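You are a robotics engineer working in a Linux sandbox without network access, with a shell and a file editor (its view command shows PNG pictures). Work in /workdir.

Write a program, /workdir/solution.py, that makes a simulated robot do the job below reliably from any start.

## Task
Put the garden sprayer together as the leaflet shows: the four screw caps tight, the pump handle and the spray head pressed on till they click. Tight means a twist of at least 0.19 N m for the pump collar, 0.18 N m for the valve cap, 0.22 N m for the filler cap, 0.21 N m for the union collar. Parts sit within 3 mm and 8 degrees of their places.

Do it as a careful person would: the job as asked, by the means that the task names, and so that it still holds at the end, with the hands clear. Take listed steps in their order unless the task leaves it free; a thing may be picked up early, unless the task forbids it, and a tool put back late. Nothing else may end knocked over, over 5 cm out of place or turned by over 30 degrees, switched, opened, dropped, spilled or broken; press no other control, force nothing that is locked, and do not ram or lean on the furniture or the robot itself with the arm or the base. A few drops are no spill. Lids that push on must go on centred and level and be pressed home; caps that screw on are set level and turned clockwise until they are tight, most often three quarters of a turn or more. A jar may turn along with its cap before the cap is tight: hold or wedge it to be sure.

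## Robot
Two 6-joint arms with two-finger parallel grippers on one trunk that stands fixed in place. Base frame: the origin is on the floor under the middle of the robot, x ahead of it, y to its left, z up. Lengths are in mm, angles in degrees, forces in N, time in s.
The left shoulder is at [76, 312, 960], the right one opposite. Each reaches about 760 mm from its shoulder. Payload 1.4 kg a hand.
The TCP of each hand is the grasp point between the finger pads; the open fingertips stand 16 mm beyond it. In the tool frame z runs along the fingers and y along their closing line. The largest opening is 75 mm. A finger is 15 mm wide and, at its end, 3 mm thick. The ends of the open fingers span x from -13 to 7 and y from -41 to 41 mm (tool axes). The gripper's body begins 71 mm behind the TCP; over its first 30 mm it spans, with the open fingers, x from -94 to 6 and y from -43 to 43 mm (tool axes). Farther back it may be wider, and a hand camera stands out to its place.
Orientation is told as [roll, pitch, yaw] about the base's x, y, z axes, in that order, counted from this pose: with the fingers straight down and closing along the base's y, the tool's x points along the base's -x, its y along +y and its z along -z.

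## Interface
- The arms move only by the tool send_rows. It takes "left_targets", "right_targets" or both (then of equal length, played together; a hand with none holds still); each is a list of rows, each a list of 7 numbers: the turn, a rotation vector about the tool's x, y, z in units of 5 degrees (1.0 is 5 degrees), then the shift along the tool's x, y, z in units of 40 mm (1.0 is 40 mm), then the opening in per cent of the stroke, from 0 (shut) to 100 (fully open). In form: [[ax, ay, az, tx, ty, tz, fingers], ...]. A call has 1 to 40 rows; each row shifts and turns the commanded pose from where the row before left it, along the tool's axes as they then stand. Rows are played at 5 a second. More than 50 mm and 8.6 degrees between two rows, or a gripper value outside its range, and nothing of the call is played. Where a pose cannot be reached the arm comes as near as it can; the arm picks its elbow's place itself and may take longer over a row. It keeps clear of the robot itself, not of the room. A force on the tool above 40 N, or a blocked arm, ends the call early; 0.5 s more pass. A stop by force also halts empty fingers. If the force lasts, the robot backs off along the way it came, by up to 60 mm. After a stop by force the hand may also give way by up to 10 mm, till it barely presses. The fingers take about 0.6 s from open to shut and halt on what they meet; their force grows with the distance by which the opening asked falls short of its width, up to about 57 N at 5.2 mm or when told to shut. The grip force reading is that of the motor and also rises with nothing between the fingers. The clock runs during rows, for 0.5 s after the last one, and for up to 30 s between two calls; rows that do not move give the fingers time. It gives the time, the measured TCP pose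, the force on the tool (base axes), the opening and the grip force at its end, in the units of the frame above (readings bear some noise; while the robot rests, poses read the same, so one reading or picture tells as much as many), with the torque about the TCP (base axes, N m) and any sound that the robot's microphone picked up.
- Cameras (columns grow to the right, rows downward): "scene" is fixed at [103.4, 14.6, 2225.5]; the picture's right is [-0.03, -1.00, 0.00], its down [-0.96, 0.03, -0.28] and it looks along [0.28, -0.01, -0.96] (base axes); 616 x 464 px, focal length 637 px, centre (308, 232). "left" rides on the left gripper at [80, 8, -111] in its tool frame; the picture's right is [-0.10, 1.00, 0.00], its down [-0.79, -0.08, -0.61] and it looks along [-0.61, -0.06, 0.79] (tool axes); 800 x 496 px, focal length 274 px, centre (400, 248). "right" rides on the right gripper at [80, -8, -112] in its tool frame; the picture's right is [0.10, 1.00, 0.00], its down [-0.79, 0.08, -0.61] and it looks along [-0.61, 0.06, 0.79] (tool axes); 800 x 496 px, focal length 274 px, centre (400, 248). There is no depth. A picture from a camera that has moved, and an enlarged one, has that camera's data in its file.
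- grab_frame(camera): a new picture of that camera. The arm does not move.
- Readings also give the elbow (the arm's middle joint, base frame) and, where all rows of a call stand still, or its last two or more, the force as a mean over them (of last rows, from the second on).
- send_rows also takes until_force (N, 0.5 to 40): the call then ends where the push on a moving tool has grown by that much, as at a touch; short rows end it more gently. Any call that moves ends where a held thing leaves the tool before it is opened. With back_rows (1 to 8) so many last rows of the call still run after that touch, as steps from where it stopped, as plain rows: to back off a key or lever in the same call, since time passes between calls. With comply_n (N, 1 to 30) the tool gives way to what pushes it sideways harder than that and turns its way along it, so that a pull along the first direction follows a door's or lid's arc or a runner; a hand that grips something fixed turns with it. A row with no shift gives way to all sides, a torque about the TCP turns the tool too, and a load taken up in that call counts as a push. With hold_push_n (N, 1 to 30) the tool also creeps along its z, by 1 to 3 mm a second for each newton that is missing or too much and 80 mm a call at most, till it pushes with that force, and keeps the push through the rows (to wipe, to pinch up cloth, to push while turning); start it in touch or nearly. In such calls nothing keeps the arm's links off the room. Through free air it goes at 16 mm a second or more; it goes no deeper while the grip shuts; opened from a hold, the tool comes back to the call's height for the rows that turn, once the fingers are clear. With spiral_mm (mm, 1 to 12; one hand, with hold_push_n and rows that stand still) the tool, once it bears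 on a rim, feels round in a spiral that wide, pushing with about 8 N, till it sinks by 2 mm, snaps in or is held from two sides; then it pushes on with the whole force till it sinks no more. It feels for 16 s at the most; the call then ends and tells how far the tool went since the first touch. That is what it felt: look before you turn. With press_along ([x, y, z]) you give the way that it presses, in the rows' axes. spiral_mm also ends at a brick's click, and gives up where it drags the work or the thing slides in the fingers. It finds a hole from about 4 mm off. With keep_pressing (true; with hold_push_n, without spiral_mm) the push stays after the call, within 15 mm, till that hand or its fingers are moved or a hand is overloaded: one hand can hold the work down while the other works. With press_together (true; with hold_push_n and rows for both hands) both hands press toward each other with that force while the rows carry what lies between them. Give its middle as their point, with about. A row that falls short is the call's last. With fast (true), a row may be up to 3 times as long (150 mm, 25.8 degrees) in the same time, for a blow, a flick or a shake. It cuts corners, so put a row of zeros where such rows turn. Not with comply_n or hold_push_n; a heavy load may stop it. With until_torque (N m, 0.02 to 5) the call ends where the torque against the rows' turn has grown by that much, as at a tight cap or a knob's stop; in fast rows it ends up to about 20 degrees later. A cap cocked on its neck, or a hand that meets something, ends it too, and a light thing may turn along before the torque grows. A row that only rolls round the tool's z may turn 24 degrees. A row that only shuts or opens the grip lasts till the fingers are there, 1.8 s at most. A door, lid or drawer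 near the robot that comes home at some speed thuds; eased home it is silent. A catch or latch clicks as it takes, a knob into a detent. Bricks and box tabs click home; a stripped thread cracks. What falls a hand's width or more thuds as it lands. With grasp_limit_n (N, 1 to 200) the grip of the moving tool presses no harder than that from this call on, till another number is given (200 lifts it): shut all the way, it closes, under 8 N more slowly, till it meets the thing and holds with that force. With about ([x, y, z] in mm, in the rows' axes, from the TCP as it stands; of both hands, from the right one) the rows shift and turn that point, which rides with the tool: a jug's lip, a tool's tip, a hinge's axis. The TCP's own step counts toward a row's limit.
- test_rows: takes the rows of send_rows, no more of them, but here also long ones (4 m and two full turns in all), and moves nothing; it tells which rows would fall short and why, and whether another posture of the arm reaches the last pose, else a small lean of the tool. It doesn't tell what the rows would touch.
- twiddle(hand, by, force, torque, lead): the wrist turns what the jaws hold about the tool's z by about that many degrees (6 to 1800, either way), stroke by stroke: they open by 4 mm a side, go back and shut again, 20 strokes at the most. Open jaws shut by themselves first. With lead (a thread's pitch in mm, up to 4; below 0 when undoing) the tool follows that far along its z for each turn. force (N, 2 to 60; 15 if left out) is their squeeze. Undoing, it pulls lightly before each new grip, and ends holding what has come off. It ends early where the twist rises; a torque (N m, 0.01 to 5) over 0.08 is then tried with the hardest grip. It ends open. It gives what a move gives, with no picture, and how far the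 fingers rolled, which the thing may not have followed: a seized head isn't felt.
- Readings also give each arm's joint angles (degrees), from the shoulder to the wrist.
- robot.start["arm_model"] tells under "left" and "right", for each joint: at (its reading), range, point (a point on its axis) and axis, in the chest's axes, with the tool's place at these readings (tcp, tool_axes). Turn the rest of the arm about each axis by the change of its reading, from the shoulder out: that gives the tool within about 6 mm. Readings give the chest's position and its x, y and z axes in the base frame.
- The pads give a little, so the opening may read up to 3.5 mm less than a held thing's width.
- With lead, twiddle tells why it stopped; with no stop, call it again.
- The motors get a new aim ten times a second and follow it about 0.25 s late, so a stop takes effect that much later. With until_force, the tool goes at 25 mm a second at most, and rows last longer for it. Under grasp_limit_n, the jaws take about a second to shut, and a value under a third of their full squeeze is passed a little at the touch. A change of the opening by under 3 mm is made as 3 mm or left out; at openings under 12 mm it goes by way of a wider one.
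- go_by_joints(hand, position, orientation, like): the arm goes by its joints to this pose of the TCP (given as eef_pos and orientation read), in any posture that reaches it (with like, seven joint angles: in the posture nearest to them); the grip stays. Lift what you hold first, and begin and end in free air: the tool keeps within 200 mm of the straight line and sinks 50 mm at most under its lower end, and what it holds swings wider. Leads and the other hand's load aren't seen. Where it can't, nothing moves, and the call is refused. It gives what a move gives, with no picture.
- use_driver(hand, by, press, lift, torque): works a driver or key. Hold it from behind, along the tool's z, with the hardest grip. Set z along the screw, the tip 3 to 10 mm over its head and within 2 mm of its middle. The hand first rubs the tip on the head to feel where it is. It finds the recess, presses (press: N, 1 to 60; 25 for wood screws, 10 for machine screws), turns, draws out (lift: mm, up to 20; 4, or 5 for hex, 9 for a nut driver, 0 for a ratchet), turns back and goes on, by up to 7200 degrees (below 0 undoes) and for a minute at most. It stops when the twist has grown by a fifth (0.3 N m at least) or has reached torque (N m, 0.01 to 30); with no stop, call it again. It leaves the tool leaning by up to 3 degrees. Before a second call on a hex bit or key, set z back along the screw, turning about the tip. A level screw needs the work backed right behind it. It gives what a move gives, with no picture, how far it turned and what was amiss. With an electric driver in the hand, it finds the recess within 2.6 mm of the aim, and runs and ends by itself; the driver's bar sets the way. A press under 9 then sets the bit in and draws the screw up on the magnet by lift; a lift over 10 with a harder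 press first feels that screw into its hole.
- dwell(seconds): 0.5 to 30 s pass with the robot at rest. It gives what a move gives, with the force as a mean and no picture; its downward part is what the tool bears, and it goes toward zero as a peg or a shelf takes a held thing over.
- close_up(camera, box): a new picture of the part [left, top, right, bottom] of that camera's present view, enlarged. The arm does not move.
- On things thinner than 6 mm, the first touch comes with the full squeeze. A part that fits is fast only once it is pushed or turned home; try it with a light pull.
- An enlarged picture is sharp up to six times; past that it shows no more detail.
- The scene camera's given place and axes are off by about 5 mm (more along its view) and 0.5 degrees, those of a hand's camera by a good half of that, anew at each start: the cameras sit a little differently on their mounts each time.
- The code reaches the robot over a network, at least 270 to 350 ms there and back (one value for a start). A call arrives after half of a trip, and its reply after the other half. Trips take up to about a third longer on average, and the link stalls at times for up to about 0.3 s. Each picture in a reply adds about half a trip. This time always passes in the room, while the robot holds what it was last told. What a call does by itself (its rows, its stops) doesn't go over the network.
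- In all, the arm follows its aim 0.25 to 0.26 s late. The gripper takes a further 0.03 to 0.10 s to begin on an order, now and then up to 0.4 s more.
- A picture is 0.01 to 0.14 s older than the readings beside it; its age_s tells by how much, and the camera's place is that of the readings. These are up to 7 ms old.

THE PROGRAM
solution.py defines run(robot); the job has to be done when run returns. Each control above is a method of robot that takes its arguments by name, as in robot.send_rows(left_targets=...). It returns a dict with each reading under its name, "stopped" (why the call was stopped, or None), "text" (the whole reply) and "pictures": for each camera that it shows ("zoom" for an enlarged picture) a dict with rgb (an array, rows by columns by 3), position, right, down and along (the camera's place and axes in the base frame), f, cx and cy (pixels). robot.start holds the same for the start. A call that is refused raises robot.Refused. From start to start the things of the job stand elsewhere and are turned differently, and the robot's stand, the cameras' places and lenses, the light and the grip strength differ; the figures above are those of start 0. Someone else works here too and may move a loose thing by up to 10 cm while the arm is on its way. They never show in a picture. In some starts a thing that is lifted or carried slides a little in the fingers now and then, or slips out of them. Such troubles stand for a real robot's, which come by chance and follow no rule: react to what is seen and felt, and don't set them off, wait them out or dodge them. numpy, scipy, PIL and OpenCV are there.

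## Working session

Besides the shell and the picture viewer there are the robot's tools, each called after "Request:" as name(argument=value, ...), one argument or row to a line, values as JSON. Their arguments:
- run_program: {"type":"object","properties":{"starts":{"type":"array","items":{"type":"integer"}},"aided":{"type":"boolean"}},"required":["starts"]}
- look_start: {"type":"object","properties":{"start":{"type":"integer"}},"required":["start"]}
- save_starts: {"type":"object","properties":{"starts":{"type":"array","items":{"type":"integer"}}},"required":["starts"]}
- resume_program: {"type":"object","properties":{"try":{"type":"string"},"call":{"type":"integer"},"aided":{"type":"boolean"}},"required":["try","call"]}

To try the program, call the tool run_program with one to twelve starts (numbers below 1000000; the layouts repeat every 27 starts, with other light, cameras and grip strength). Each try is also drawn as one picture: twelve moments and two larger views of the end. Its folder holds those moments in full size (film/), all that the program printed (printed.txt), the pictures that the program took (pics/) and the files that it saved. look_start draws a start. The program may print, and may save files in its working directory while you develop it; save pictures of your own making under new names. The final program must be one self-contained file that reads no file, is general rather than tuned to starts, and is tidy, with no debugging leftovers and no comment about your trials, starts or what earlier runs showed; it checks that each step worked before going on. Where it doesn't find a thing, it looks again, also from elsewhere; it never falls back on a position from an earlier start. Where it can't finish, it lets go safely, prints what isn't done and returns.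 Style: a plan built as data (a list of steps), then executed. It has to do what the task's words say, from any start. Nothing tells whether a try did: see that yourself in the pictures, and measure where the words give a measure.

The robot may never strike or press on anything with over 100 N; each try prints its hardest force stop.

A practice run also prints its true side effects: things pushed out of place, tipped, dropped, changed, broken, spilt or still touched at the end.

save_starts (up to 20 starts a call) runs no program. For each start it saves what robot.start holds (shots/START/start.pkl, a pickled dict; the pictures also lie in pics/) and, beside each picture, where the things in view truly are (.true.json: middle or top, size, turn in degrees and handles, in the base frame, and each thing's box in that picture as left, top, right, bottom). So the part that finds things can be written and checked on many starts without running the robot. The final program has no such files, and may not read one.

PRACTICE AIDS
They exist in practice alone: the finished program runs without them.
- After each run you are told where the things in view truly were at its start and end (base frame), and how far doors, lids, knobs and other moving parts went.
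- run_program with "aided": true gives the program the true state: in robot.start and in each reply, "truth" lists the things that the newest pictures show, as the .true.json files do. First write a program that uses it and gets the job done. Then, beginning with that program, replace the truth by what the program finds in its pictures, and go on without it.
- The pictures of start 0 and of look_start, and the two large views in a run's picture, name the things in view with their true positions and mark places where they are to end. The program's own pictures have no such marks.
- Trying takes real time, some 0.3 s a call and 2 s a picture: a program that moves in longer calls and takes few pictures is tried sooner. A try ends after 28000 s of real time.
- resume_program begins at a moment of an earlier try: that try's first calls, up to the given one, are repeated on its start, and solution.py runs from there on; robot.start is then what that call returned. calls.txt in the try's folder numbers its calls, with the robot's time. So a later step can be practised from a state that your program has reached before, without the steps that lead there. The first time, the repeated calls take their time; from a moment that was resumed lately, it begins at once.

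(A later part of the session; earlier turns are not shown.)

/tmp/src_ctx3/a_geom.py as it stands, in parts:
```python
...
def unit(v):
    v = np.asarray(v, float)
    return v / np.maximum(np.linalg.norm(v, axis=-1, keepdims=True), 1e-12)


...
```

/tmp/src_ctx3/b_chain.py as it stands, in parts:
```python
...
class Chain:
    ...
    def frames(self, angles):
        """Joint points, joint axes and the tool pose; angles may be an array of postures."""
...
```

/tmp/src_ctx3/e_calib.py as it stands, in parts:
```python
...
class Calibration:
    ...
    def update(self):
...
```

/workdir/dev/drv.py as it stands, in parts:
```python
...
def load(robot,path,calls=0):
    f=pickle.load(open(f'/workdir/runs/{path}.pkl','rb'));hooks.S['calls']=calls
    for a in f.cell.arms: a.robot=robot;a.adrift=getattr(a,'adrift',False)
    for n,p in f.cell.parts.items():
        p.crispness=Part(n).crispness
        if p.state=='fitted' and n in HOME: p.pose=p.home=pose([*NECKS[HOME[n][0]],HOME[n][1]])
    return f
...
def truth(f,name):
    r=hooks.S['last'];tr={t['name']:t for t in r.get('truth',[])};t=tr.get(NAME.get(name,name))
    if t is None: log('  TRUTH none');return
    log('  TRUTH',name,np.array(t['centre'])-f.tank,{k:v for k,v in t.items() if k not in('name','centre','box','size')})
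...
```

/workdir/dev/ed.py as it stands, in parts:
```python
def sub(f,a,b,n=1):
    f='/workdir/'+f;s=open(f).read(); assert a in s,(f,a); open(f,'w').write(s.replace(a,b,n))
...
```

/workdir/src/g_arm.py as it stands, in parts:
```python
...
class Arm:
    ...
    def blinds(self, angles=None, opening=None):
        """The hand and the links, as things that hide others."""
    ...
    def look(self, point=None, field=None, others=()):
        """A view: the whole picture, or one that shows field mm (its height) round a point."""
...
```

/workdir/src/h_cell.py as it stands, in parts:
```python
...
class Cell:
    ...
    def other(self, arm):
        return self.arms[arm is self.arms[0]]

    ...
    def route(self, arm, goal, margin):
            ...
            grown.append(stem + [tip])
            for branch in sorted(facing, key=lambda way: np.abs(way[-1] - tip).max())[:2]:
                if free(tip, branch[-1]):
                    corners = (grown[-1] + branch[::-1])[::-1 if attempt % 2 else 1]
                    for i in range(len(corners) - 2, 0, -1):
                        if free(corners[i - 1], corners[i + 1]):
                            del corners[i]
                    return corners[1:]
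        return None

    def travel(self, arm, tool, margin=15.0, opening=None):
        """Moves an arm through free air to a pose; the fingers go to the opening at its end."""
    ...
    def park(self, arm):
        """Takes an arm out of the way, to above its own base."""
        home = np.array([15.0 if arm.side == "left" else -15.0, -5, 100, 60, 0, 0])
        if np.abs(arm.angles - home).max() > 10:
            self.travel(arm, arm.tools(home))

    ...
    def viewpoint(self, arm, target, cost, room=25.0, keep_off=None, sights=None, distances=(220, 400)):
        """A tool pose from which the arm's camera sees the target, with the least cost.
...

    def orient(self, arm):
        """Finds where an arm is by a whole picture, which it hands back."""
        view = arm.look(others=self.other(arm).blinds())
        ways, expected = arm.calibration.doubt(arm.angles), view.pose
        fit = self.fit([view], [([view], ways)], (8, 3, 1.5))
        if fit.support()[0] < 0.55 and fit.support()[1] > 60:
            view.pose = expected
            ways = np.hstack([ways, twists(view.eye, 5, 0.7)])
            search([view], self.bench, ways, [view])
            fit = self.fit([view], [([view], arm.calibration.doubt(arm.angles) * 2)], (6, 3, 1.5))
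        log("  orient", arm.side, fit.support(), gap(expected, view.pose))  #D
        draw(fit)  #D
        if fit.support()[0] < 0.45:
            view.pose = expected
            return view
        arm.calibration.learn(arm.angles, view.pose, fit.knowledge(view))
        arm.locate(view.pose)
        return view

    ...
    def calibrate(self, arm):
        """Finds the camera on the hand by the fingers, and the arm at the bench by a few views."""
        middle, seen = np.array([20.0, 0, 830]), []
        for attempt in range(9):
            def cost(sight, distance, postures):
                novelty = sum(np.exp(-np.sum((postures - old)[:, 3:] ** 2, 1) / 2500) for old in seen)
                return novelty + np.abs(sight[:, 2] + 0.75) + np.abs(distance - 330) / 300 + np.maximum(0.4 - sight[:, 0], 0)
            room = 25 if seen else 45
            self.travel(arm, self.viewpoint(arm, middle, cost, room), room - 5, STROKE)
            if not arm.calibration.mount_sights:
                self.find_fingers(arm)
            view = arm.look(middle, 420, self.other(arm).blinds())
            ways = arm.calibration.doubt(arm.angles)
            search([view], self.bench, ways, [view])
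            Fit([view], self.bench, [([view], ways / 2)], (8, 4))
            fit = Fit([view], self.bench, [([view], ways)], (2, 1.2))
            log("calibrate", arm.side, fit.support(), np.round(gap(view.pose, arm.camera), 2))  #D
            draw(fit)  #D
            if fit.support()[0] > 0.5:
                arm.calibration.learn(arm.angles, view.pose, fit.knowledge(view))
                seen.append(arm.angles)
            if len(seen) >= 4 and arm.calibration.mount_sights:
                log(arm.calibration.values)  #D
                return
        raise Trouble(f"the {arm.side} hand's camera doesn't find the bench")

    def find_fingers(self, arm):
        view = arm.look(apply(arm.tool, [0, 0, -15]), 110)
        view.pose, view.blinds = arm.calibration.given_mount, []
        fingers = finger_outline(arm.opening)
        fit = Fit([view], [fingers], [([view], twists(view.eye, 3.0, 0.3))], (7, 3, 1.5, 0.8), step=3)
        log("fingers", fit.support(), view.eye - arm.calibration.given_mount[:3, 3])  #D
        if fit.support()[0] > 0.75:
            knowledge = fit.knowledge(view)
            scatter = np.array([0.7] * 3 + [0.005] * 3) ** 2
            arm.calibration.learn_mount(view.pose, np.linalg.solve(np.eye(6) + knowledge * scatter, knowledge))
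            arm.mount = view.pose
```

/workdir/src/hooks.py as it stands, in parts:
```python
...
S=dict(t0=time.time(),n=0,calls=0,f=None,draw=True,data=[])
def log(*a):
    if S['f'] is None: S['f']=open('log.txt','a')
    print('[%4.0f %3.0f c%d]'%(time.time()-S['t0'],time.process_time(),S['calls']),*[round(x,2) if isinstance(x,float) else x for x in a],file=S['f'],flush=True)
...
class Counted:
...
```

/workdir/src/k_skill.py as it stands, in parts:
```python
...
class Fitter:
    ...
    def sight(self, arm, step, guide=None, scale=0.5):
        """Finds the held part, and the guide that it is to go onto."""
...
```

```bash
cd /workdir; cat dev/drv.py dev/lg.sh dev/ed.py dev/mos.py; ls runs
```

```text
import sys,pickle; sys.path.insert(0,'/workdir/src')
from k_skill import *
import hooks
from collections import namedtuple
NAME={'sieve':'filler sieve','seal':'neck seal','pin':'valve pin','spring':'valve spring','barrel':'pump barrel','riser':'brass riser','rod':'piston rod','bush':'guide bush','handle':'pump handle','head':'spray head'}
Step=namedtuple('Step','part neck seat above gates')
HOME={'sieve':('filler',818.8),'seal':('pump',852),'pin':('valve',840.2),'dip tube':('union',769.3),'spring':('valve',846.2),'barrel':('pump',780.3),'riser':('union',858.4),'rod':('pump',784.3),'bush':('pump',865.1),'filler cap':('filler',842.4)}
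def save(f,tag): pickle.dump(f,open(f'state_{tag}.pkl','wb'));log('SAVED',tag)
def load(robot,path,calls=0):
    f=pickle.load(open(f'/workdir/runs/{path}.pkl','rb'));hooks.S['calls']=calls
    for a in f.cell.arms: a.robot=robot;a.adrift=getattr(a,'adrift',False)
    for n,p in f.cell.parts.items():
        p.crispness=Part(n).crispness
        if p.state=='fitted' and n in HOME: p.pose=p.home=pose([*NECKS[HOME[n][0]],HOME[n][1]])
    return f
def seeded(robot):
    f=Fitter(robot);c=f.cell
    for a in c.arms: c.park(a)
    for a in c.arms: c.calibrate(a);c.park(a)
    tr={t['name']:t for t in robot.start['truth']};tank=np.array(tr['piston rod']['centre'])-[60,195,0];tank[2]=0
    for n,p in c.parts.items():
        t=tr[NAME.get(n,n)];p.state='loose';p.pose=pose(np.array(t['centre'])-tank-p.middle)
        if n!='head': p.pose[2,3]=762
    c.unseen=None;f.tank=tank
    return f
def finish(f,arm,put,step):
    part=arm.load;f.let_go(arm,put);part.state='fitted'
    fit=f.watch(part,step.neck,[(part,twists(part.centre,[1,1,2.5],[2,2,0]))]);part.known=True
    log('  LEFT',fit.support(part),part.pose[:3,3]-[*NECKS[step.neck],0],part.axis)
def probe(f,arm,step,spot,n=5,d=2.0):
    T=f.upright_at(arm,spot,arm.load.pose[2,3])
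    for k in range(1,n+1):
        G=shifted(T,-UP*d*k);arm.slide(G,2,touching=True);e=(arm.tool-G)[:3,3];log('  probe',arm.load.pose[2,3],'short',e,'F',arm.force)
        if e[2]>3.5: break
    f.sight(arm,step,None)
    arm.slide(arm.tool,2,touching=True)
def truth(f,name):
    r=hooks.S['last'];tr={t['name']:t for t in r.get('truth',[])};t=tr.get(NAME.get(name,name))
    if t is None: log('  TRUTH none');return
    log('  TRUTH',name,np.array(t['centre'])-f.tank,{k:v for k,v in t.items() if k not in('name','centre','box','size')})
def tq(arm,spot):
    r=arm.tool[:3,3]-spot;return arm.moment[2]+np.cross(r,arm.force)[2]/1000
def tr1(f,name):
    t={t['name']:t for t in hooks.S['last'].get('truth',[])}.get(NAME.get(name,name))
    return t and (np.array(t['centre'])-f.tank,t['yaw'],t['tilt'],t['foot_top_z'][0])
#!/bin/bash
# lg.sh RUN [from-pattern]
f=$(ls -d /workdir/runs/$1*/log.txt | head -1)
grep -v "travel.*None$\|calibrate\|fingers (" $f | sed -E 's/([0-9]\.[0-9]{2})[0-9]+/\1/g; s/^\[ *[0-9]+ +[0-9]+ (c[0-9]+)\]/\1/; s/ +/ /g; s/\[ /[/g' | awk '/ pic [0-9]+ *$/{p=$3;next}{print $0 (p?" #" p:"");p=""}' | sed -n "/${2:-.}/,\$p" | cut -c1-${3:-200}
def sub(f,a,b,n=1):
    f='/workdir/'+f;s=open(f).read(); assert a in s,(f,a); open(f,'w').write(s.replace(a,b,n))
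def cut(f,a,b,new):
    f='/workdir/'+f;s=open(f).read();i=s.index(a);j=s.index(b,i) if b else len(s);open(f,'w').write(s[:i]+new+s[j:])
import sys,pickle,glob; sys.path.insert(0,'/workdir/src')
from k_skill import *
import hooks
def mosaic(D):
    t=D['tiles'];b=np.array([x[0] for x in t]);lo=b[:,:2].min(0);hi=b[:,2:].max(0);p=D['start']['pictures']['scene'];Z=5
    im=np.zeros(((hi-lo)[1]*Z,(hi-lo)[0]*Z,3),'u1')
    for bb,q in t:
        k=Z*p['f']/q['f'];o=(np.array([p['cx'],p['cy']])-lo)*Z-k*np.array([q['cx'],q['cy']])
        M=np.array([[k,0,o[0]+.5*k-.5],[0,k,o[1]+.5*k-.5]])
        cv2.warpAffine(q['rgb'],M,im.shape[1::-1],im,cv2.INTER_LINEAR,cv2.BORDER_TRANSPARENT)
    return dict(p,rgb=im,f=p['f']*Z,cx=(p['cx']-lo[0])*Z,cy=(p['cy']-lo[1])*Z)
if __name__=='__main__':
  for d in sorted(glob.glob('/workdir/runs/010_*')):
    D=pickle.load(open(d+'/data.pkl','rb'));m=mosaic(D);print(d,len(D['tiles']),m['rgb'].shape,D['tiles'][0][1]['rgb'].shape,D['tiles'][0][1]['f'],D['start']['left_eef_pos'],D['start']['right_eef_pos'])
    cv2.imwrite('/tmp/m%s.png'%d[-2:],m['rgb'][...,::-1])
001_start0
004_start0
005_start13
005_start28
005_start30
006_start57
007_start1
008_start1
009_start1
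010_start54
010_start58
010_start59
010_start64
010_start71
010_start72
010_start73
010_start75
010_start76
010_start77
010_start78
010_start80
011_start1
012_start1
013_start1
014_start1
015_start1
016_start1
017_start1
018_start1
019_start1
020_start1
021_start1
```

```bash
cd /workdir; cp -r src /tmp/src_c4; python dev/mos.py; ls shots/1 shots/1/pics; cat shots/1/pics/*scene*.true.json | head -c 2500
```

```text
/workdir/runs/010_start54 24 (1765, 2445, 3) (464, 616, 3) 3180.2 [250.7, 468.7, 1012.1] [266.4, -448.8, 1012.3]
/workdir/runs/010_start58 12 (1670, 1835, 3) (464, 616, 3) 3180.2 [270.0, 53.4, 1013.2] [281.7, -183.2, 1013.2]
/workdir/runs/010_start59 20 (2305, 2445, 3) (464, 616, 3) 2589.9 [247.5, 471.6, 1011.2] [270.7, -447.1, 1012.4]
/workdir/runs/010_start64 20 (2030, 2445, 3) (464, 616, 3) 3180.2 [307.4, 130.0, 1013.5] [268.5, -449.7, 1011.4]
/workdir/runs/010_start71 25 (2305, 2760, 3) (464, 616, 3) 3040.4 [291.8, 162.1, 1013.2] [308.8, -128.5, 1013.8]
/workdir/runs/010_start72 25 (2305, 3055, 3) (464, 616, 3) 2851.3 [243.0, 481.9, 1012.3] [274.6, -437.8, 1011.6]
/workdir/runs/010_start73 20 (2065, 2280, 3) (464, 616, 3) 3180.2 [281.2, 426.8, 1009.8] [322.2, -231.7, 1012.8]
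/workdir/runs/010_start75 16 (1845, 2445, 3) (464, 616, 3) 2220.1 [265.7, 453.5, 1011.2] [253.3, -465.6, 1011.8]
/workdir/runs/010_start76 35 (2320, 2520, 3) (464, 616, 3) 3160.3 [294.3, 405.3, 1012.9] [213.9, -508.7, 1012.4]
/workdir/runs/010_start77 30 (2255, 2565, 3) (464, 616, 3) 2794.0 [323.1, 229.0, 1013.1] [276.9, -435.5, 1011.6]
/workdir/runs/010_start78 35 (2255, 2630, 3) (464, 616, 3) 3180.2 [325.1, 227.3, 1012.9] [274.7, -436.7, 1011.3]
/workdir/runs/010_start80 35 (2275, 2560, 3) (464, 616, 3) 2789.2 [287.7, 174.6, 1012.6] [266.5, -63.9, 1013.2]
shots/1:
pics
start.pkl

shots/1/pics:
000_left.json
000_left.png
000_left.true.json
000_right.json
000_right.png
000_right.true.json
000_scene.json
000_scene.png
000_scene.true.json
{"time_s": 0.0, "things": [{"name": "neck seal", "centre": [385.0, 146.0, 768.0], "size": [41.0, 41.0, 12.0], "yaw": -55.0, "tilt": 0, "foot_top_z": [762.0, 774.0], "box": [189, 273, 213, 297]}, {"name": "pump barrel", "centre": [391.0, 236.0, 808.0], "size": [46.0, 46.0, 93.0], "yaw": -132.0, "tilt": 0, "foot_top_z": [762.0, 855.0], "box": [125, 250, 161, 291]}, {"name": "piston rod", "centre": [560.0, 112.0, 832.0], "size": [25.0, 25.0, 140.0], "yaw": -90.0, "tilt": 0, "foot_top_z": [762.0, 902.0], "box": [215, 159, 233, 202]}, {"name": "guide bush", "centre": [302.0, 177.0, 770.0], "size": [38.0, 38.0, 17.0], "yaw": -165.0, "tilt": 0, "foot_top_z": [762.0, 779.0], "box": [167, 318, 190, 340]}, {"name": "valve pin", "centre": [396.0, 27.0, 786.0], "size": [15.0, 15.0, 48.0], "yaw": 38.0, "tilt": 0, "foot_top_z": [762.0, 810.0], "box": [264, 270, 273, 285]}, {"name": "valve spring", "centre": [505.0, 235.0, 772.0], "size": [13.0, 13.0, 20.0], "yaw": 137.0, "tilt": 0, "foot_top_z": [762.0, 782.0], "box": [154, 218, 163, 228]}, {"name": "filler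 sieve", "centre": [505.0, -301.0, 783.0], "size": [34.0, 34.0, 43.0], "yaw": -11.0, "tilt": 0, "foot_top_z": [762.0, 805.0], "box": [439, 209, 461, 234]}, {"name": "dip tube", "centre": [560.0, -273.0, 811.0], "size": [22.0, 22.0, 99.0], "yaw": -90.0, "tilt": 0, "foot_top_z": [762.0, 861.0], "box": [429, 170, 445, 196]}, {"name": "brass riser", "centre": [642.0, -378.0, 793.0], "size": [21.0, 21.0, 62.0], "yaw": -169.0, "tilt": 0, "foot_top_z": [762.0, 824.0], "box": [476, 145, 491, 167]}, {"name": "pump collar", "centre": [475.0, 182.0, 783.0], "size": [58.0, 58.0, 43.0], "yaw": -90.0, "tilt": 0, "foot_top_z": [762.0, 805.0], "box": [166, 216, 202, 255]}, {"name": "pump handle", "centre": [628.0, 178.0, 777.0], "size": [44.0, 44.0, 30.0], "yaw": -149.0, "tilt": 0, "foot_top_z": [762.0, 792.0], "box": [182, 153, 205, 175]}, {"name": "valve cap", "centre": [301.0, 27.0, 775.0], "size": [32.0, 32.0, 26.0], "yaw": -166.0, "tilt": 0, "foot_top_z": [762.0, 788.0], "box": [256, 319, 276, 341]}, {"name": "filler cap", "centre": [291.0, -227.0, 774.0], "size": [44.0, 44.0, 24.0], "yaw": 26.0, "tilt": 0, "foot_top_z": [762.0, 786.0], "box": [401, 323, 429, 352]}, {"name": "union collar", "centre": [287.0, -156.0, 778.0], "size": [33.0, 33.0, 32.0], "yaw": -159.0, "tilt": 0, "foot_top_z": [762.0, 794.0], "box": [363, 326, 384, 350]}, {"name": "spray head", "centre": [404.0, -268.0, 773.0], "size": [77.0, 26.0, 42.0], "yaw": 92
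```

Request:
look_start(
  start=5,
)

```text
time_s: 0.0
left_eef_pos: [247.6, 472.9, 1011.5]
left_orientation: [0.1, 0.6, 0.6]
left_contact_force: [0.2, 0.2, -0.1]
left_moment: [0.02, -0.01, 0.0]
left_gripper_width: 75.1
left_finger_force: 0.0
left_joint angles: [-36.5, 4.4, 0.0, 92.9, 83.0, 90.5, -36.0]
left_elbow: [92.9, 324.0, 1222.9]
right_eef_pos: [270.8, -447.3, 1013.0]
right_orientation: [-0.5, -0.1, -0.7]
right_contact_force: [0.3, 0.1, 0.2]
right_moment: [-0.01, -0.01, 0.01]
right_gripper_width: 75.1
right_finger_force: 0.1
right_joint angles: [-29.9, 5.0, 0.0, 91.9, 82.8, 90.4, -29.2]
right_elbow: [96.8, -320.9, 1223.1]
chest position: [-0.1, -0.3, 960.1]
chest axes: [[1.0, 0.0, 0.0], [0.0, 1.0, 0.0], [0.0, 0.0, 1.0]]
pictures: runs/022_start5/pics/000_scene.png, runs/022_start5/pics/000_right.png, runs/022_start5/pics/000_left.png
```

View /tmp/m59.png

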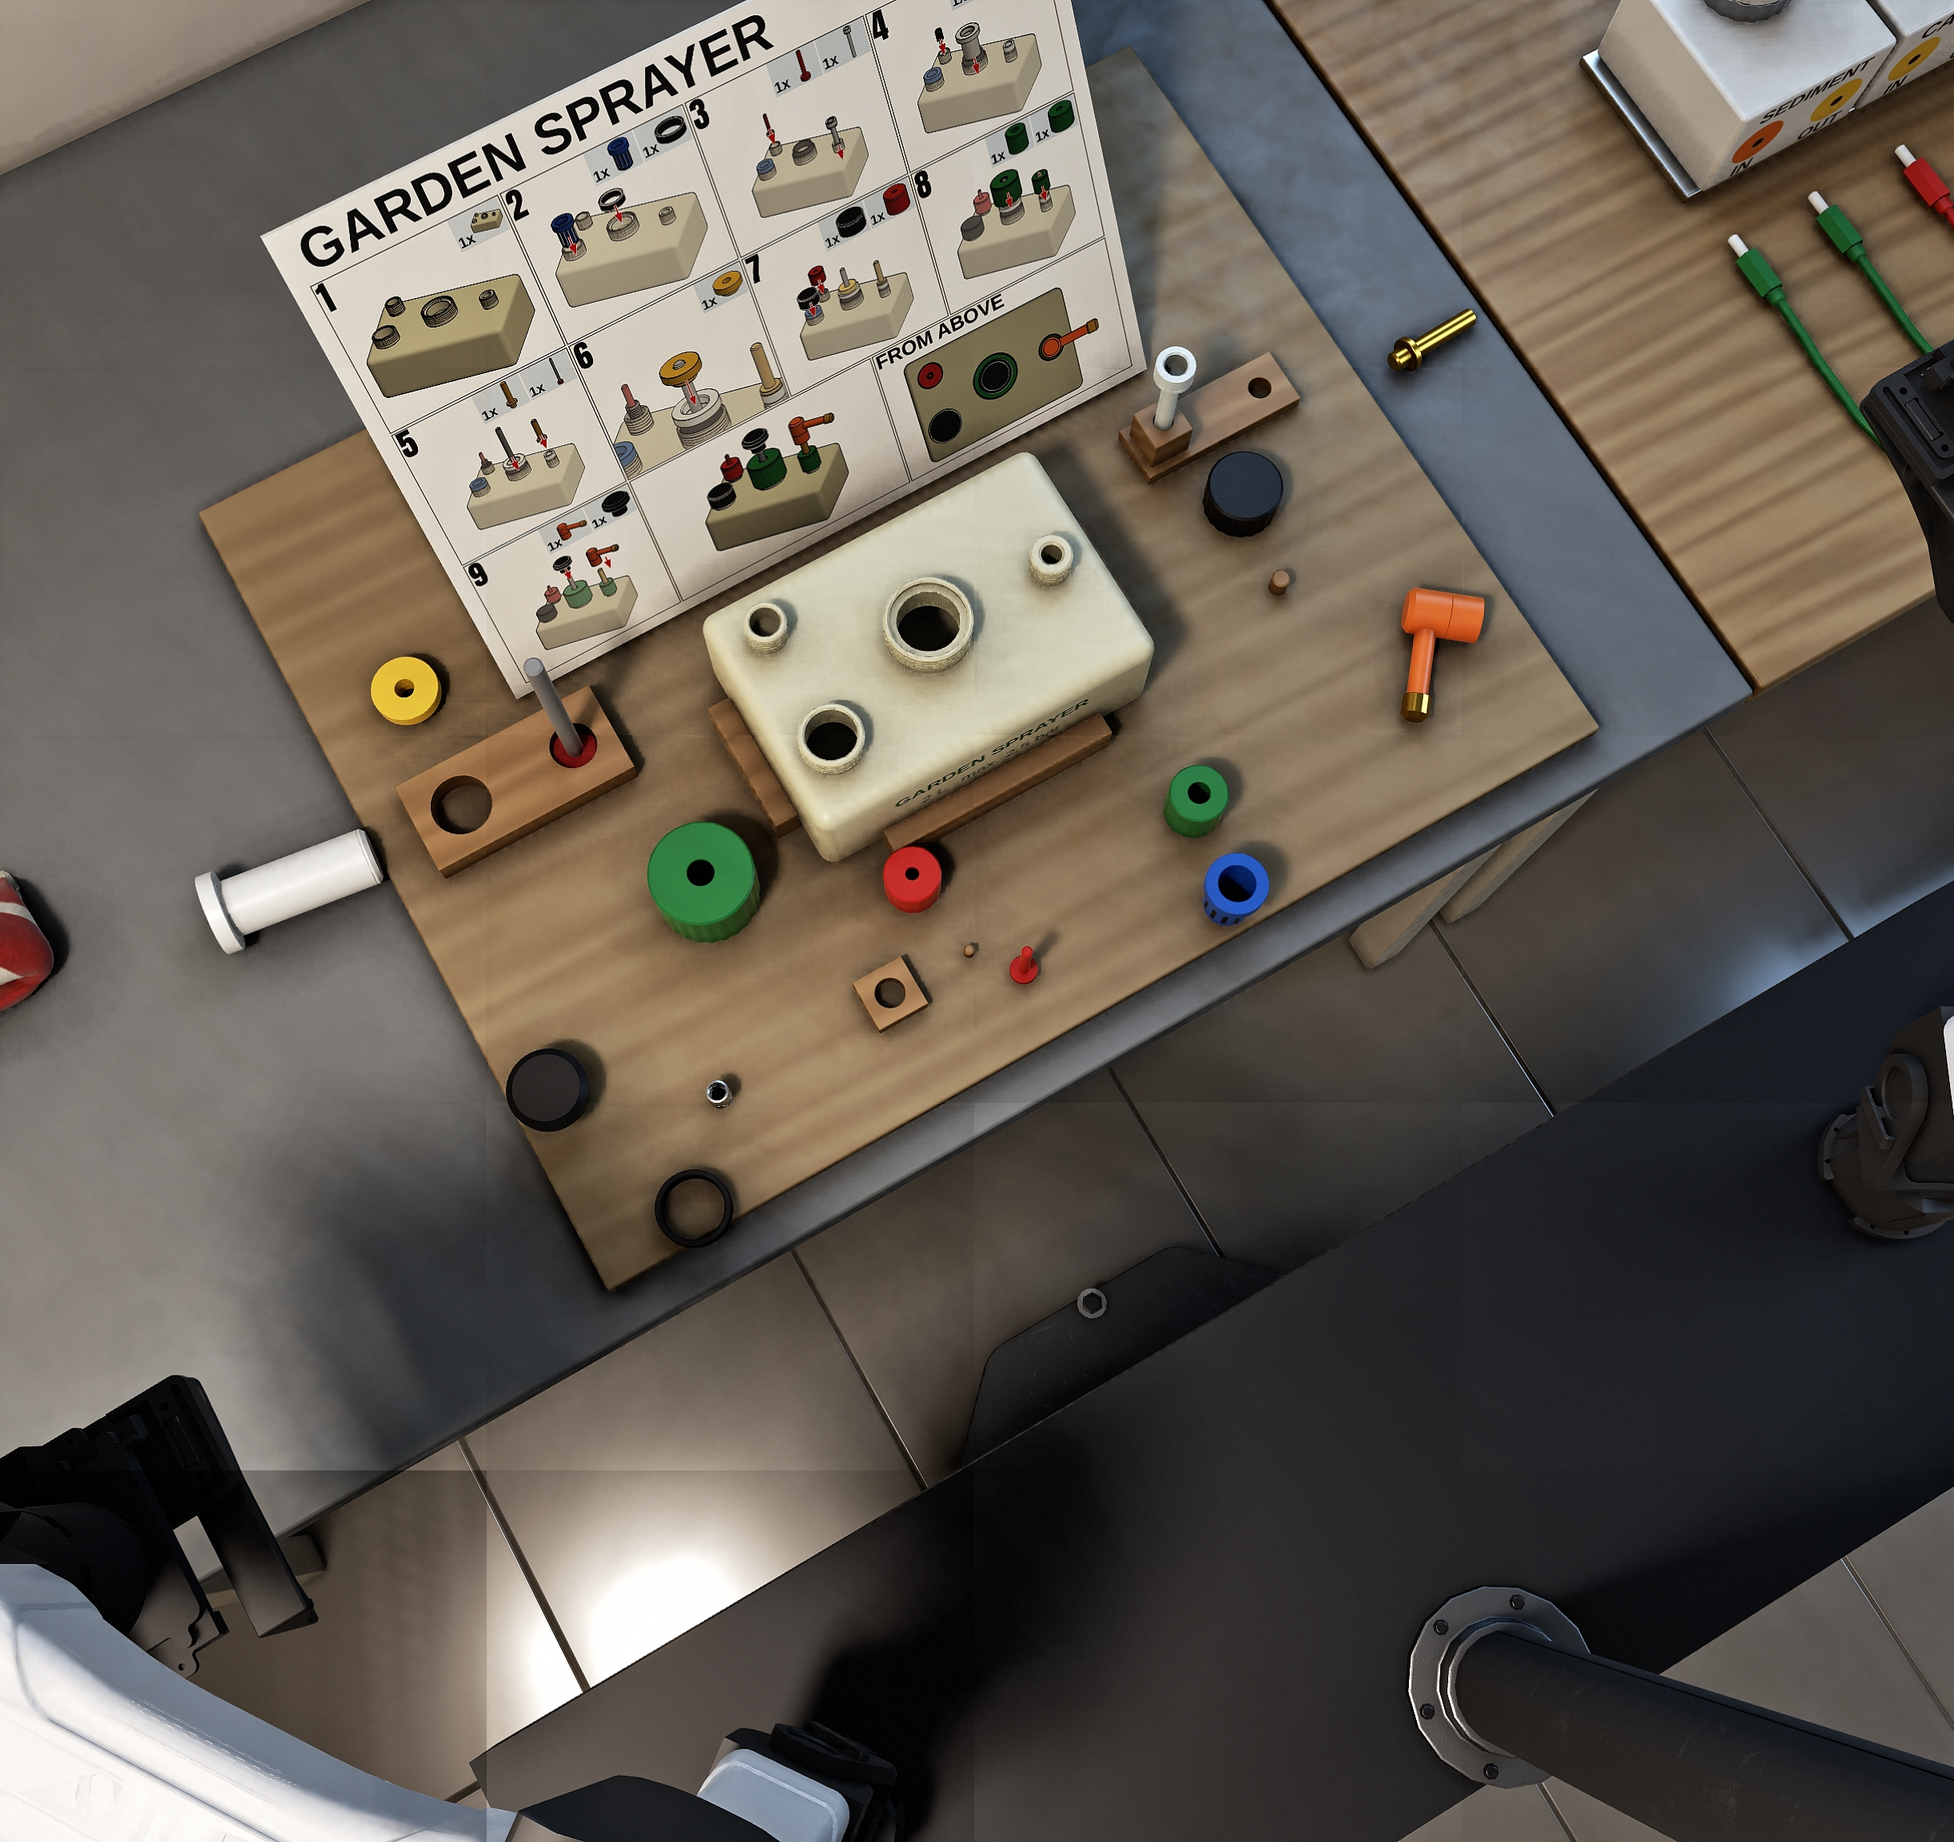

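```bash
cd /workdir; python - <<'E'
import pickle,sys
sys.path.insert(0,'src')
from k_skill import *
D=pickle.load(open('runs/010_start59/data.pkl','rb'))
print(D.keys())
print(type(D['views']),len(D['views']),type(D['views'][0]))
v=D['views'][0]
print(v if not hasattr(v,'rgb') else (v.rgb.shape,v.f,v.pose))
print(D['origin'])
E
```

```text
dict_keys(['start', 'tiles', 'truth', 'origin', 'views', 'play'])
<class 'list'> 4 <class 'tuple'>
('left', [<d_fit.View object at 0x7f8a322de660>, <d_fit.View object at 0x7f8a22532350>])
[543.2  -21.08  -0.  ]
```

```bash
cd /workdir; python - <<'E'
import pickle,sys
sys.path.insert(0,'src');sys.path.insert(0,'dev')
from drv import *
D=pickle.load(open('runs/021_start1/data.pkl','rb'))
f=pickle.load(open('runs/021_start1/state_handle.pkl','rb'))
A={a.side:a for a in f.cell.arms}
X=[];Y=[]
for side,aim,mot,F,M,lag,st in D:
    if st: continue
    p,ax,T=A[side].chain.frames(mot)
    tau=np.sum(ax*(np.cross(T[:3,3]-p,F)/1000+M),1)
    X.append(aim-mot);Y.append(tau)
X=np.array(X);Y=np.array(Y)
for j in range(6):
    k=np.abs(X[:,j])<6
    c=np.polyfit(X[k,j],Y[k,j],1);print(j,c,np.std(Y[k,j]-np.polyval(c,X[k,j])),np.ptp(X[k,j]))
for x,y,d in zip(X[-16:],Y[-16:],D[-16:]): print(x,y,d[3])
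E
sed -i 's/travel.\*None\$/travel.*\\(None\\|False\\)$/' dev/lg.sh; dev/lg.sh 021 'SAVED sethandle' 220
```

```text
c923 SAVED sethandle
c925 press [-0.48 0.49 914.51] [-0. 0. 1.] short [0.06 -0.21 -1. ] [0.7 0.1 1.1] (array([-1., 2., 929.]), -178.0, 0, 914.0) ['stopped', 'text', 'time_s', 'truth', 'pictures']
c926 press [-0.74 0.7 912.62] [-0. 0. 1.] short [-0.2 0.01 -0.39] [0.4 0.7 -0.7] (array([-1., 2., 927.]), -178.0, 0, 912.0) ['stopped', 'text', 'time_s', 'truth', 'pictures']
c927 press [-0.64 0.65 909.81] [-0. -0. 1.] short [-0.06 -0.08 -0.69] [-2.5 1.5 0.3] (array([-1., 2., 924.]), -178.0, 0, 909.0) ['stopped', 'text', 'time_s', 'truth', 'pictures']
c928 press [0.97 -0.73 909.77] [-0.01 0.01 1. ] short [1.36 -1.31 1.73] [-0.6 1.1 1.6] (array([1., 1., 925.]), -178.0, 0, 909.0) ['stopped', 'text', 'time_s', 'truth', 'pictures']
c929 press [2.8 -2.3 909.01] [-0.02 0.01 1. ] short [2.89 -2.62 3.38] [-4.7 3.1 3.6] (array([2., -1., 925.]), -178.0, 1, 909.0) ['stopped', 'text', 'time_s', 'truth', 'pictures']
c930 press [2.68 -2.2 908.26] [-0.02 0.01 1. ] short [2.78 -2.52 5.14] [-4.3 4.1 5. ] (array([3., -1., 925.]), -178.0, 1, 909.0) ['stopped', 'text', 'time_s', 'truth', 'pictures']
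c931 press [3.06 -2.53 908.18] [-0.02 0.02 1. ] short [3.09 -2.79 7.53] [-2.4 1.3 9.4] (array([3., -1., 925.]), -178.0, 1, 909.0) ['stopped', 'text', 'time_s', 'truth', 'pictures']
c932 press [3.17 -2.62 906.49] [-0.02 0.02 1. ] short [3.13 -2.82 8.32] [-3.5 2.3 10.8] (array([3., -1., 924.]), -178.0, 2, 909.0) ['stopped', 'text', 'time_s', 'truth', 'pictures']
c933 press [4.08 -3.4 906.72] [-0.03 0.02 1. ] short [3.93 -3.5 11.02] [-7.1 6.3 9.5] (array([3., -2., 924.]), -178.0, 1, 908.0) ['stopped', 'text', 'time_s', 'truth', 'pictures']
c934 press [4.11 -3.42 904.51] [-0.03 0.03 1. ] short [3.82 -3.4 11.28] [-5. 4.7 14.5] (array([4., -2., 923.]), -178.0, 2, 907.0) ['stopped', 'text', 'time_s', 'truth', 'pictures']
c935 press [4.28 -3.57 904.71] [-0.03 0.03 1. ] short [3.97 -3.53 13.96] [-7.4 5.1 15.6] (array([4., -2., 923.]), -178.0, 1, 908.0) ['stopped', 'text', 'time_s', 'truth', 'pictures']
c936 TEXT heard: snap
c936 press [4.93 -4.12 903.95] [-0.04 0.03 1. ] short [4.53 -4.01 15.67] [-7.6 6.2 16.3] (array([4., -3., 923.]), -178.0, 1, 907.0) ['stopped', 'text', 'time_s', 'heard', 'truth', 'pictures']
c937 press [5.47 -4.91 903.58] [-0.04 0.03 1. ] short [5. -4.73 17.78] [-9.5 8.4 19. ] (array([4., -3., 923.]), -178.0, 2, 907.0) ['stopped', 'text', 'time_s', 'truth', 'pictures']
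c938 press [6.31 -5.46 902.74] [-0.04 0.04 1. ] short [5.68 -5.15 19.39] [-13.3 10. 19.5] (array([5., -4., 923.]), -178.0, 3, 906.0) ['stopped', 'text', 'time_s', 'truth', 'pictures']
c939 press [6.9 -5.83 902.98] [-0.05 0.04 1. ] short [6.2 -5.47 22.11] [-13.7 12.9 21.4] (array([5., -4., 923.]), -178.0, 4, 906.0) ['stopped', 'text', 'time_s', 'truth', 'pictures']
c941 sight (0.56, 157) None off [3.81 -3.8 904.28] guide None lean [1.84 2.27] F [-13.7 12.9 21.4] hand [18.04 -0.21 19.01] #57
c943 sight (0.54, 159) None off [3.6 -3.65 904.37] guide None lean [1.96 2.42] F [-13.7 12.9 21.4] hand [18.15 -0.22 18.78] #58
c945 sight (0.42, 131) None off [3.37 -3.2 908.72] guide None lean [-2.95 -2.77] F [-13.7 12.9 21.4] hand [14.84 -0.15 15.41] #59Traceback (most recent call last):
  File "<stdin>", line 5, in <module>
FileNotFoundError: [Errno 2] No such file or directory: 'runs/021_start1/state_handle.pkl'
```

```bash
cd /workdir; ls runs/021_start1; python - <<'E'
import pickle,sys
sys.path.insert(0,'src');sys.path.insert(0,'dev')
from drv import *
D=pickle.load(open('runs/021_start1/data.pkl','rb'))
f=pickle.load(open('runs/021_start1/state_sethandle.pkl','rb'))
A={a.side:a for a in f.cell.arms}
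X=[];Y=[]
for side,aim,mot,F,M,lag,st in D:
    if st: continue
    p,ax,T=A[side].chain.frames(mot)
    tau=np.sum(ax*(np.cross(T[:3,3]-p,F)/1000+M),1)
    X.append(aim-mot);Y.append(tau)
X=np.array(X);Y=np.array(Y)
for j in range(6):
    k=np.abs(X[:,j])<6
    c=np.polyfit(X[k,j],Y[k,j],1);print(j,c,np.std(Y[k,j]-np.polyval(c,X[k,j])),np.ptp(X[k,j]))
i=np.argsort(-np.array([abs(d[3][2]) for d in D if not d[6]]))[:10]
for k in i: print(X[k],Y[k])
E
```

```text
calls.txt
data.pkl
dbg
film
film.png
log.txt
pics
printed.txt
solution.py
state_pump.pkl
state_sethandle.pkl
state_setpump.pkl
state_setunion.pkl
state_setvalve.pkl
state_union.pkl
state_valve.pkl
0 [-1.87 -0.05] 0.5507188830894648 0.8512079289241914
1 [-0.1  -0.27] 0.8701603765133241 2.7783491928862354
2 [-0.18  0.08] 0.928112644842539 4.415329838185485
3 [0.21 0.17] 0.5558681503271267 7.473397729539165
4 [0.07 0.03] 0.17480893177420262 4.383303605431323
5 [-0.1   0.02] 0.09713210401521517 6.75422996174629
[ 0.06  0.52  0.71 -1.36  0.59 -0.68] [-0.55 -3.52 -1.52  0.63  0.04  0.21]
[ 0.03  0.52  0.4  -0.99  0.68 -0.17] [-0.78 -3.53 -2.    0.14  0.01  0.06]
[ 0.    0.71  0.06 -0.13 -1.38 -0.92] [-0.53 -4.45 -2.55 -0.55  0.46  0.12]
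[ 0.13  0.86 -0.69 -0.03 -1.4  -1.19] [-0.94 -4.45 -2.55 -0.51  0.28  0.13]
[ 0.09  0.67 -0.55  0.02 -1.13 -1.13] [-0.39 -3.15 -1.63 -0.24  0.21  0.08]
[-0.02  0.71 -0.6   0.36 -0.81 -1.24] [-0.95 -2.83 -1.97 -0.54  0.02  0.16]
[-0.01  0.46  0.17  0.17 -0.78 -0.79] [-0.44 -2.8  -1.66 -0.37  0.24  0.08]
[ 0.02  0.53  0.24 -0.13 -0.8  -0.75] [-0.3  -2.33 -0.67  0.25  0.34  0.16]
[ 0.01  0.45  0.24 -0.8   0.78  0.  ] [-0.47 -1.85 -0.68  0.37 -0.01  0.07]
[-0.27 -0.03  0.02 -0.21  0.06  0.18] [-0.18 -1.15 -1.1  -0.34 -0.1  -0.03]
```

```bash
cd /workdir; python - <<'E'
import cv2,numpy as np
ims=[]
for s in (54,58,64,71,72,73,75,76,77,78,80,59):
    im=cv2.imread('/tmp/m%d.png'%s);k=min(640/im.shape[1],520/im.shape[0]);im=cv2.resize(im,None,fx=k,fy=k,interpolation=cv2.INTER_AREA)
    c=np.zeros((520,640,3),'u1');c[:im.shape[0],:im.shape[1]]=im;cv2.putText(c,str(s),(5,20),0,.7,(0,255,255),2);ims.append(c)
cv2.imwrite('/tmp/a.jpg',np.vstack([np.hstack(ims[i:i+3]) for i in range(0,12,3)])[:, :],[1,90])
E
```

```text
(no output)
```

View /tmp/a.jpg

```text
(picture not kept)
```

```bash
cd /workdir/dev; python - <<'E'
from ed import *
sub('src/h_cell.py','''    def orient(self, arm):
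        """Finds where an arm is by a whole picture, which it hands back."""
        view = arm.look(others=self.other(arm).blinds())
''','''    def orient(self, arm, point=None, field=None):
        """Finds where an arm is by a wide picture, which it hands back if the bench is seen in it."""
        view = arm.look(point, field, self.other(arm).blinds())
''')
sub('src/h_cell.py','''            view.pose = expected
            return view
        arm.calibration.learn''','''            return None
        arm.calibration.learn''')
sub('src/h_cell.py','''        middle, seen = np.array([20.0, 0, 830]), []
''','''        middle, seen, views = np.array([20.0, 0, 830]), [], []
''')
sub('src/h_cell.py','''                seen.append(arm.angles)
            if len(seen) >= 4 and arm.calibration.mount_sights:
                log(arm.calibration.values)  #D
                return
''','''                seen.append(arm.angles)
                views.append(view)
            if len(seen) >= 3 and arm.calibration.mount_sights:
                log(arm.calibration.values)  #D
                return views
''')
sub('src/h_cell.py','''    def find_fingers(self, arm):''','''    def scan(self, arm, target, field, earlier):
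        """A view of a place on the bench, from elsewhere than the earlier views; or None."""
        def cost(sight, distance, postures):
            sameness = sum(np.exp(25 * (sight @ unit(target - view.eye) - 1)) for view in earlier)
            return sameness / 2 + np.abs(sight[:, 2] + 0.8) + np.abs(distance - 290) / 300
        self.travel(arm, self.viewpoint(arm, target, cost), opening=STROKE)
        return self.orient(arm, target, field)

    def find_fingers(self, arm):''')
E
cat > /workdir/solution.py <<'E'
import sys; sys.path.insert(0,'/workdir/dev')
from drv import *
def run(robot):
    robot=hooks.Counted(robot);hooks.S['draw']=False
    f=Fitter(robot);c=f.cell;views=[];truth={t['name']:t for t in robot.start['truth']}
    for a in c.arms: c.park(a)
    for a,s in zip(c.arms,(1,-1)):
        views+=c.calibrate(a)
        for x,y in ((-130,110),(-110,310),(50,300)):
            v=c.scan(a,np.array([x,s*y,775.]),320,views)
            truth.update({t['name']:t for t in hooks.S['last'].get('truth',[])})
            if v: views.append(v)
        c.park(a)
    for v in views: v.blurred={}
    pickle.dump(dict(views=views,truth=truth,f=f),open('data.pkl','wb'))
E
```

```text
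(no output)
```

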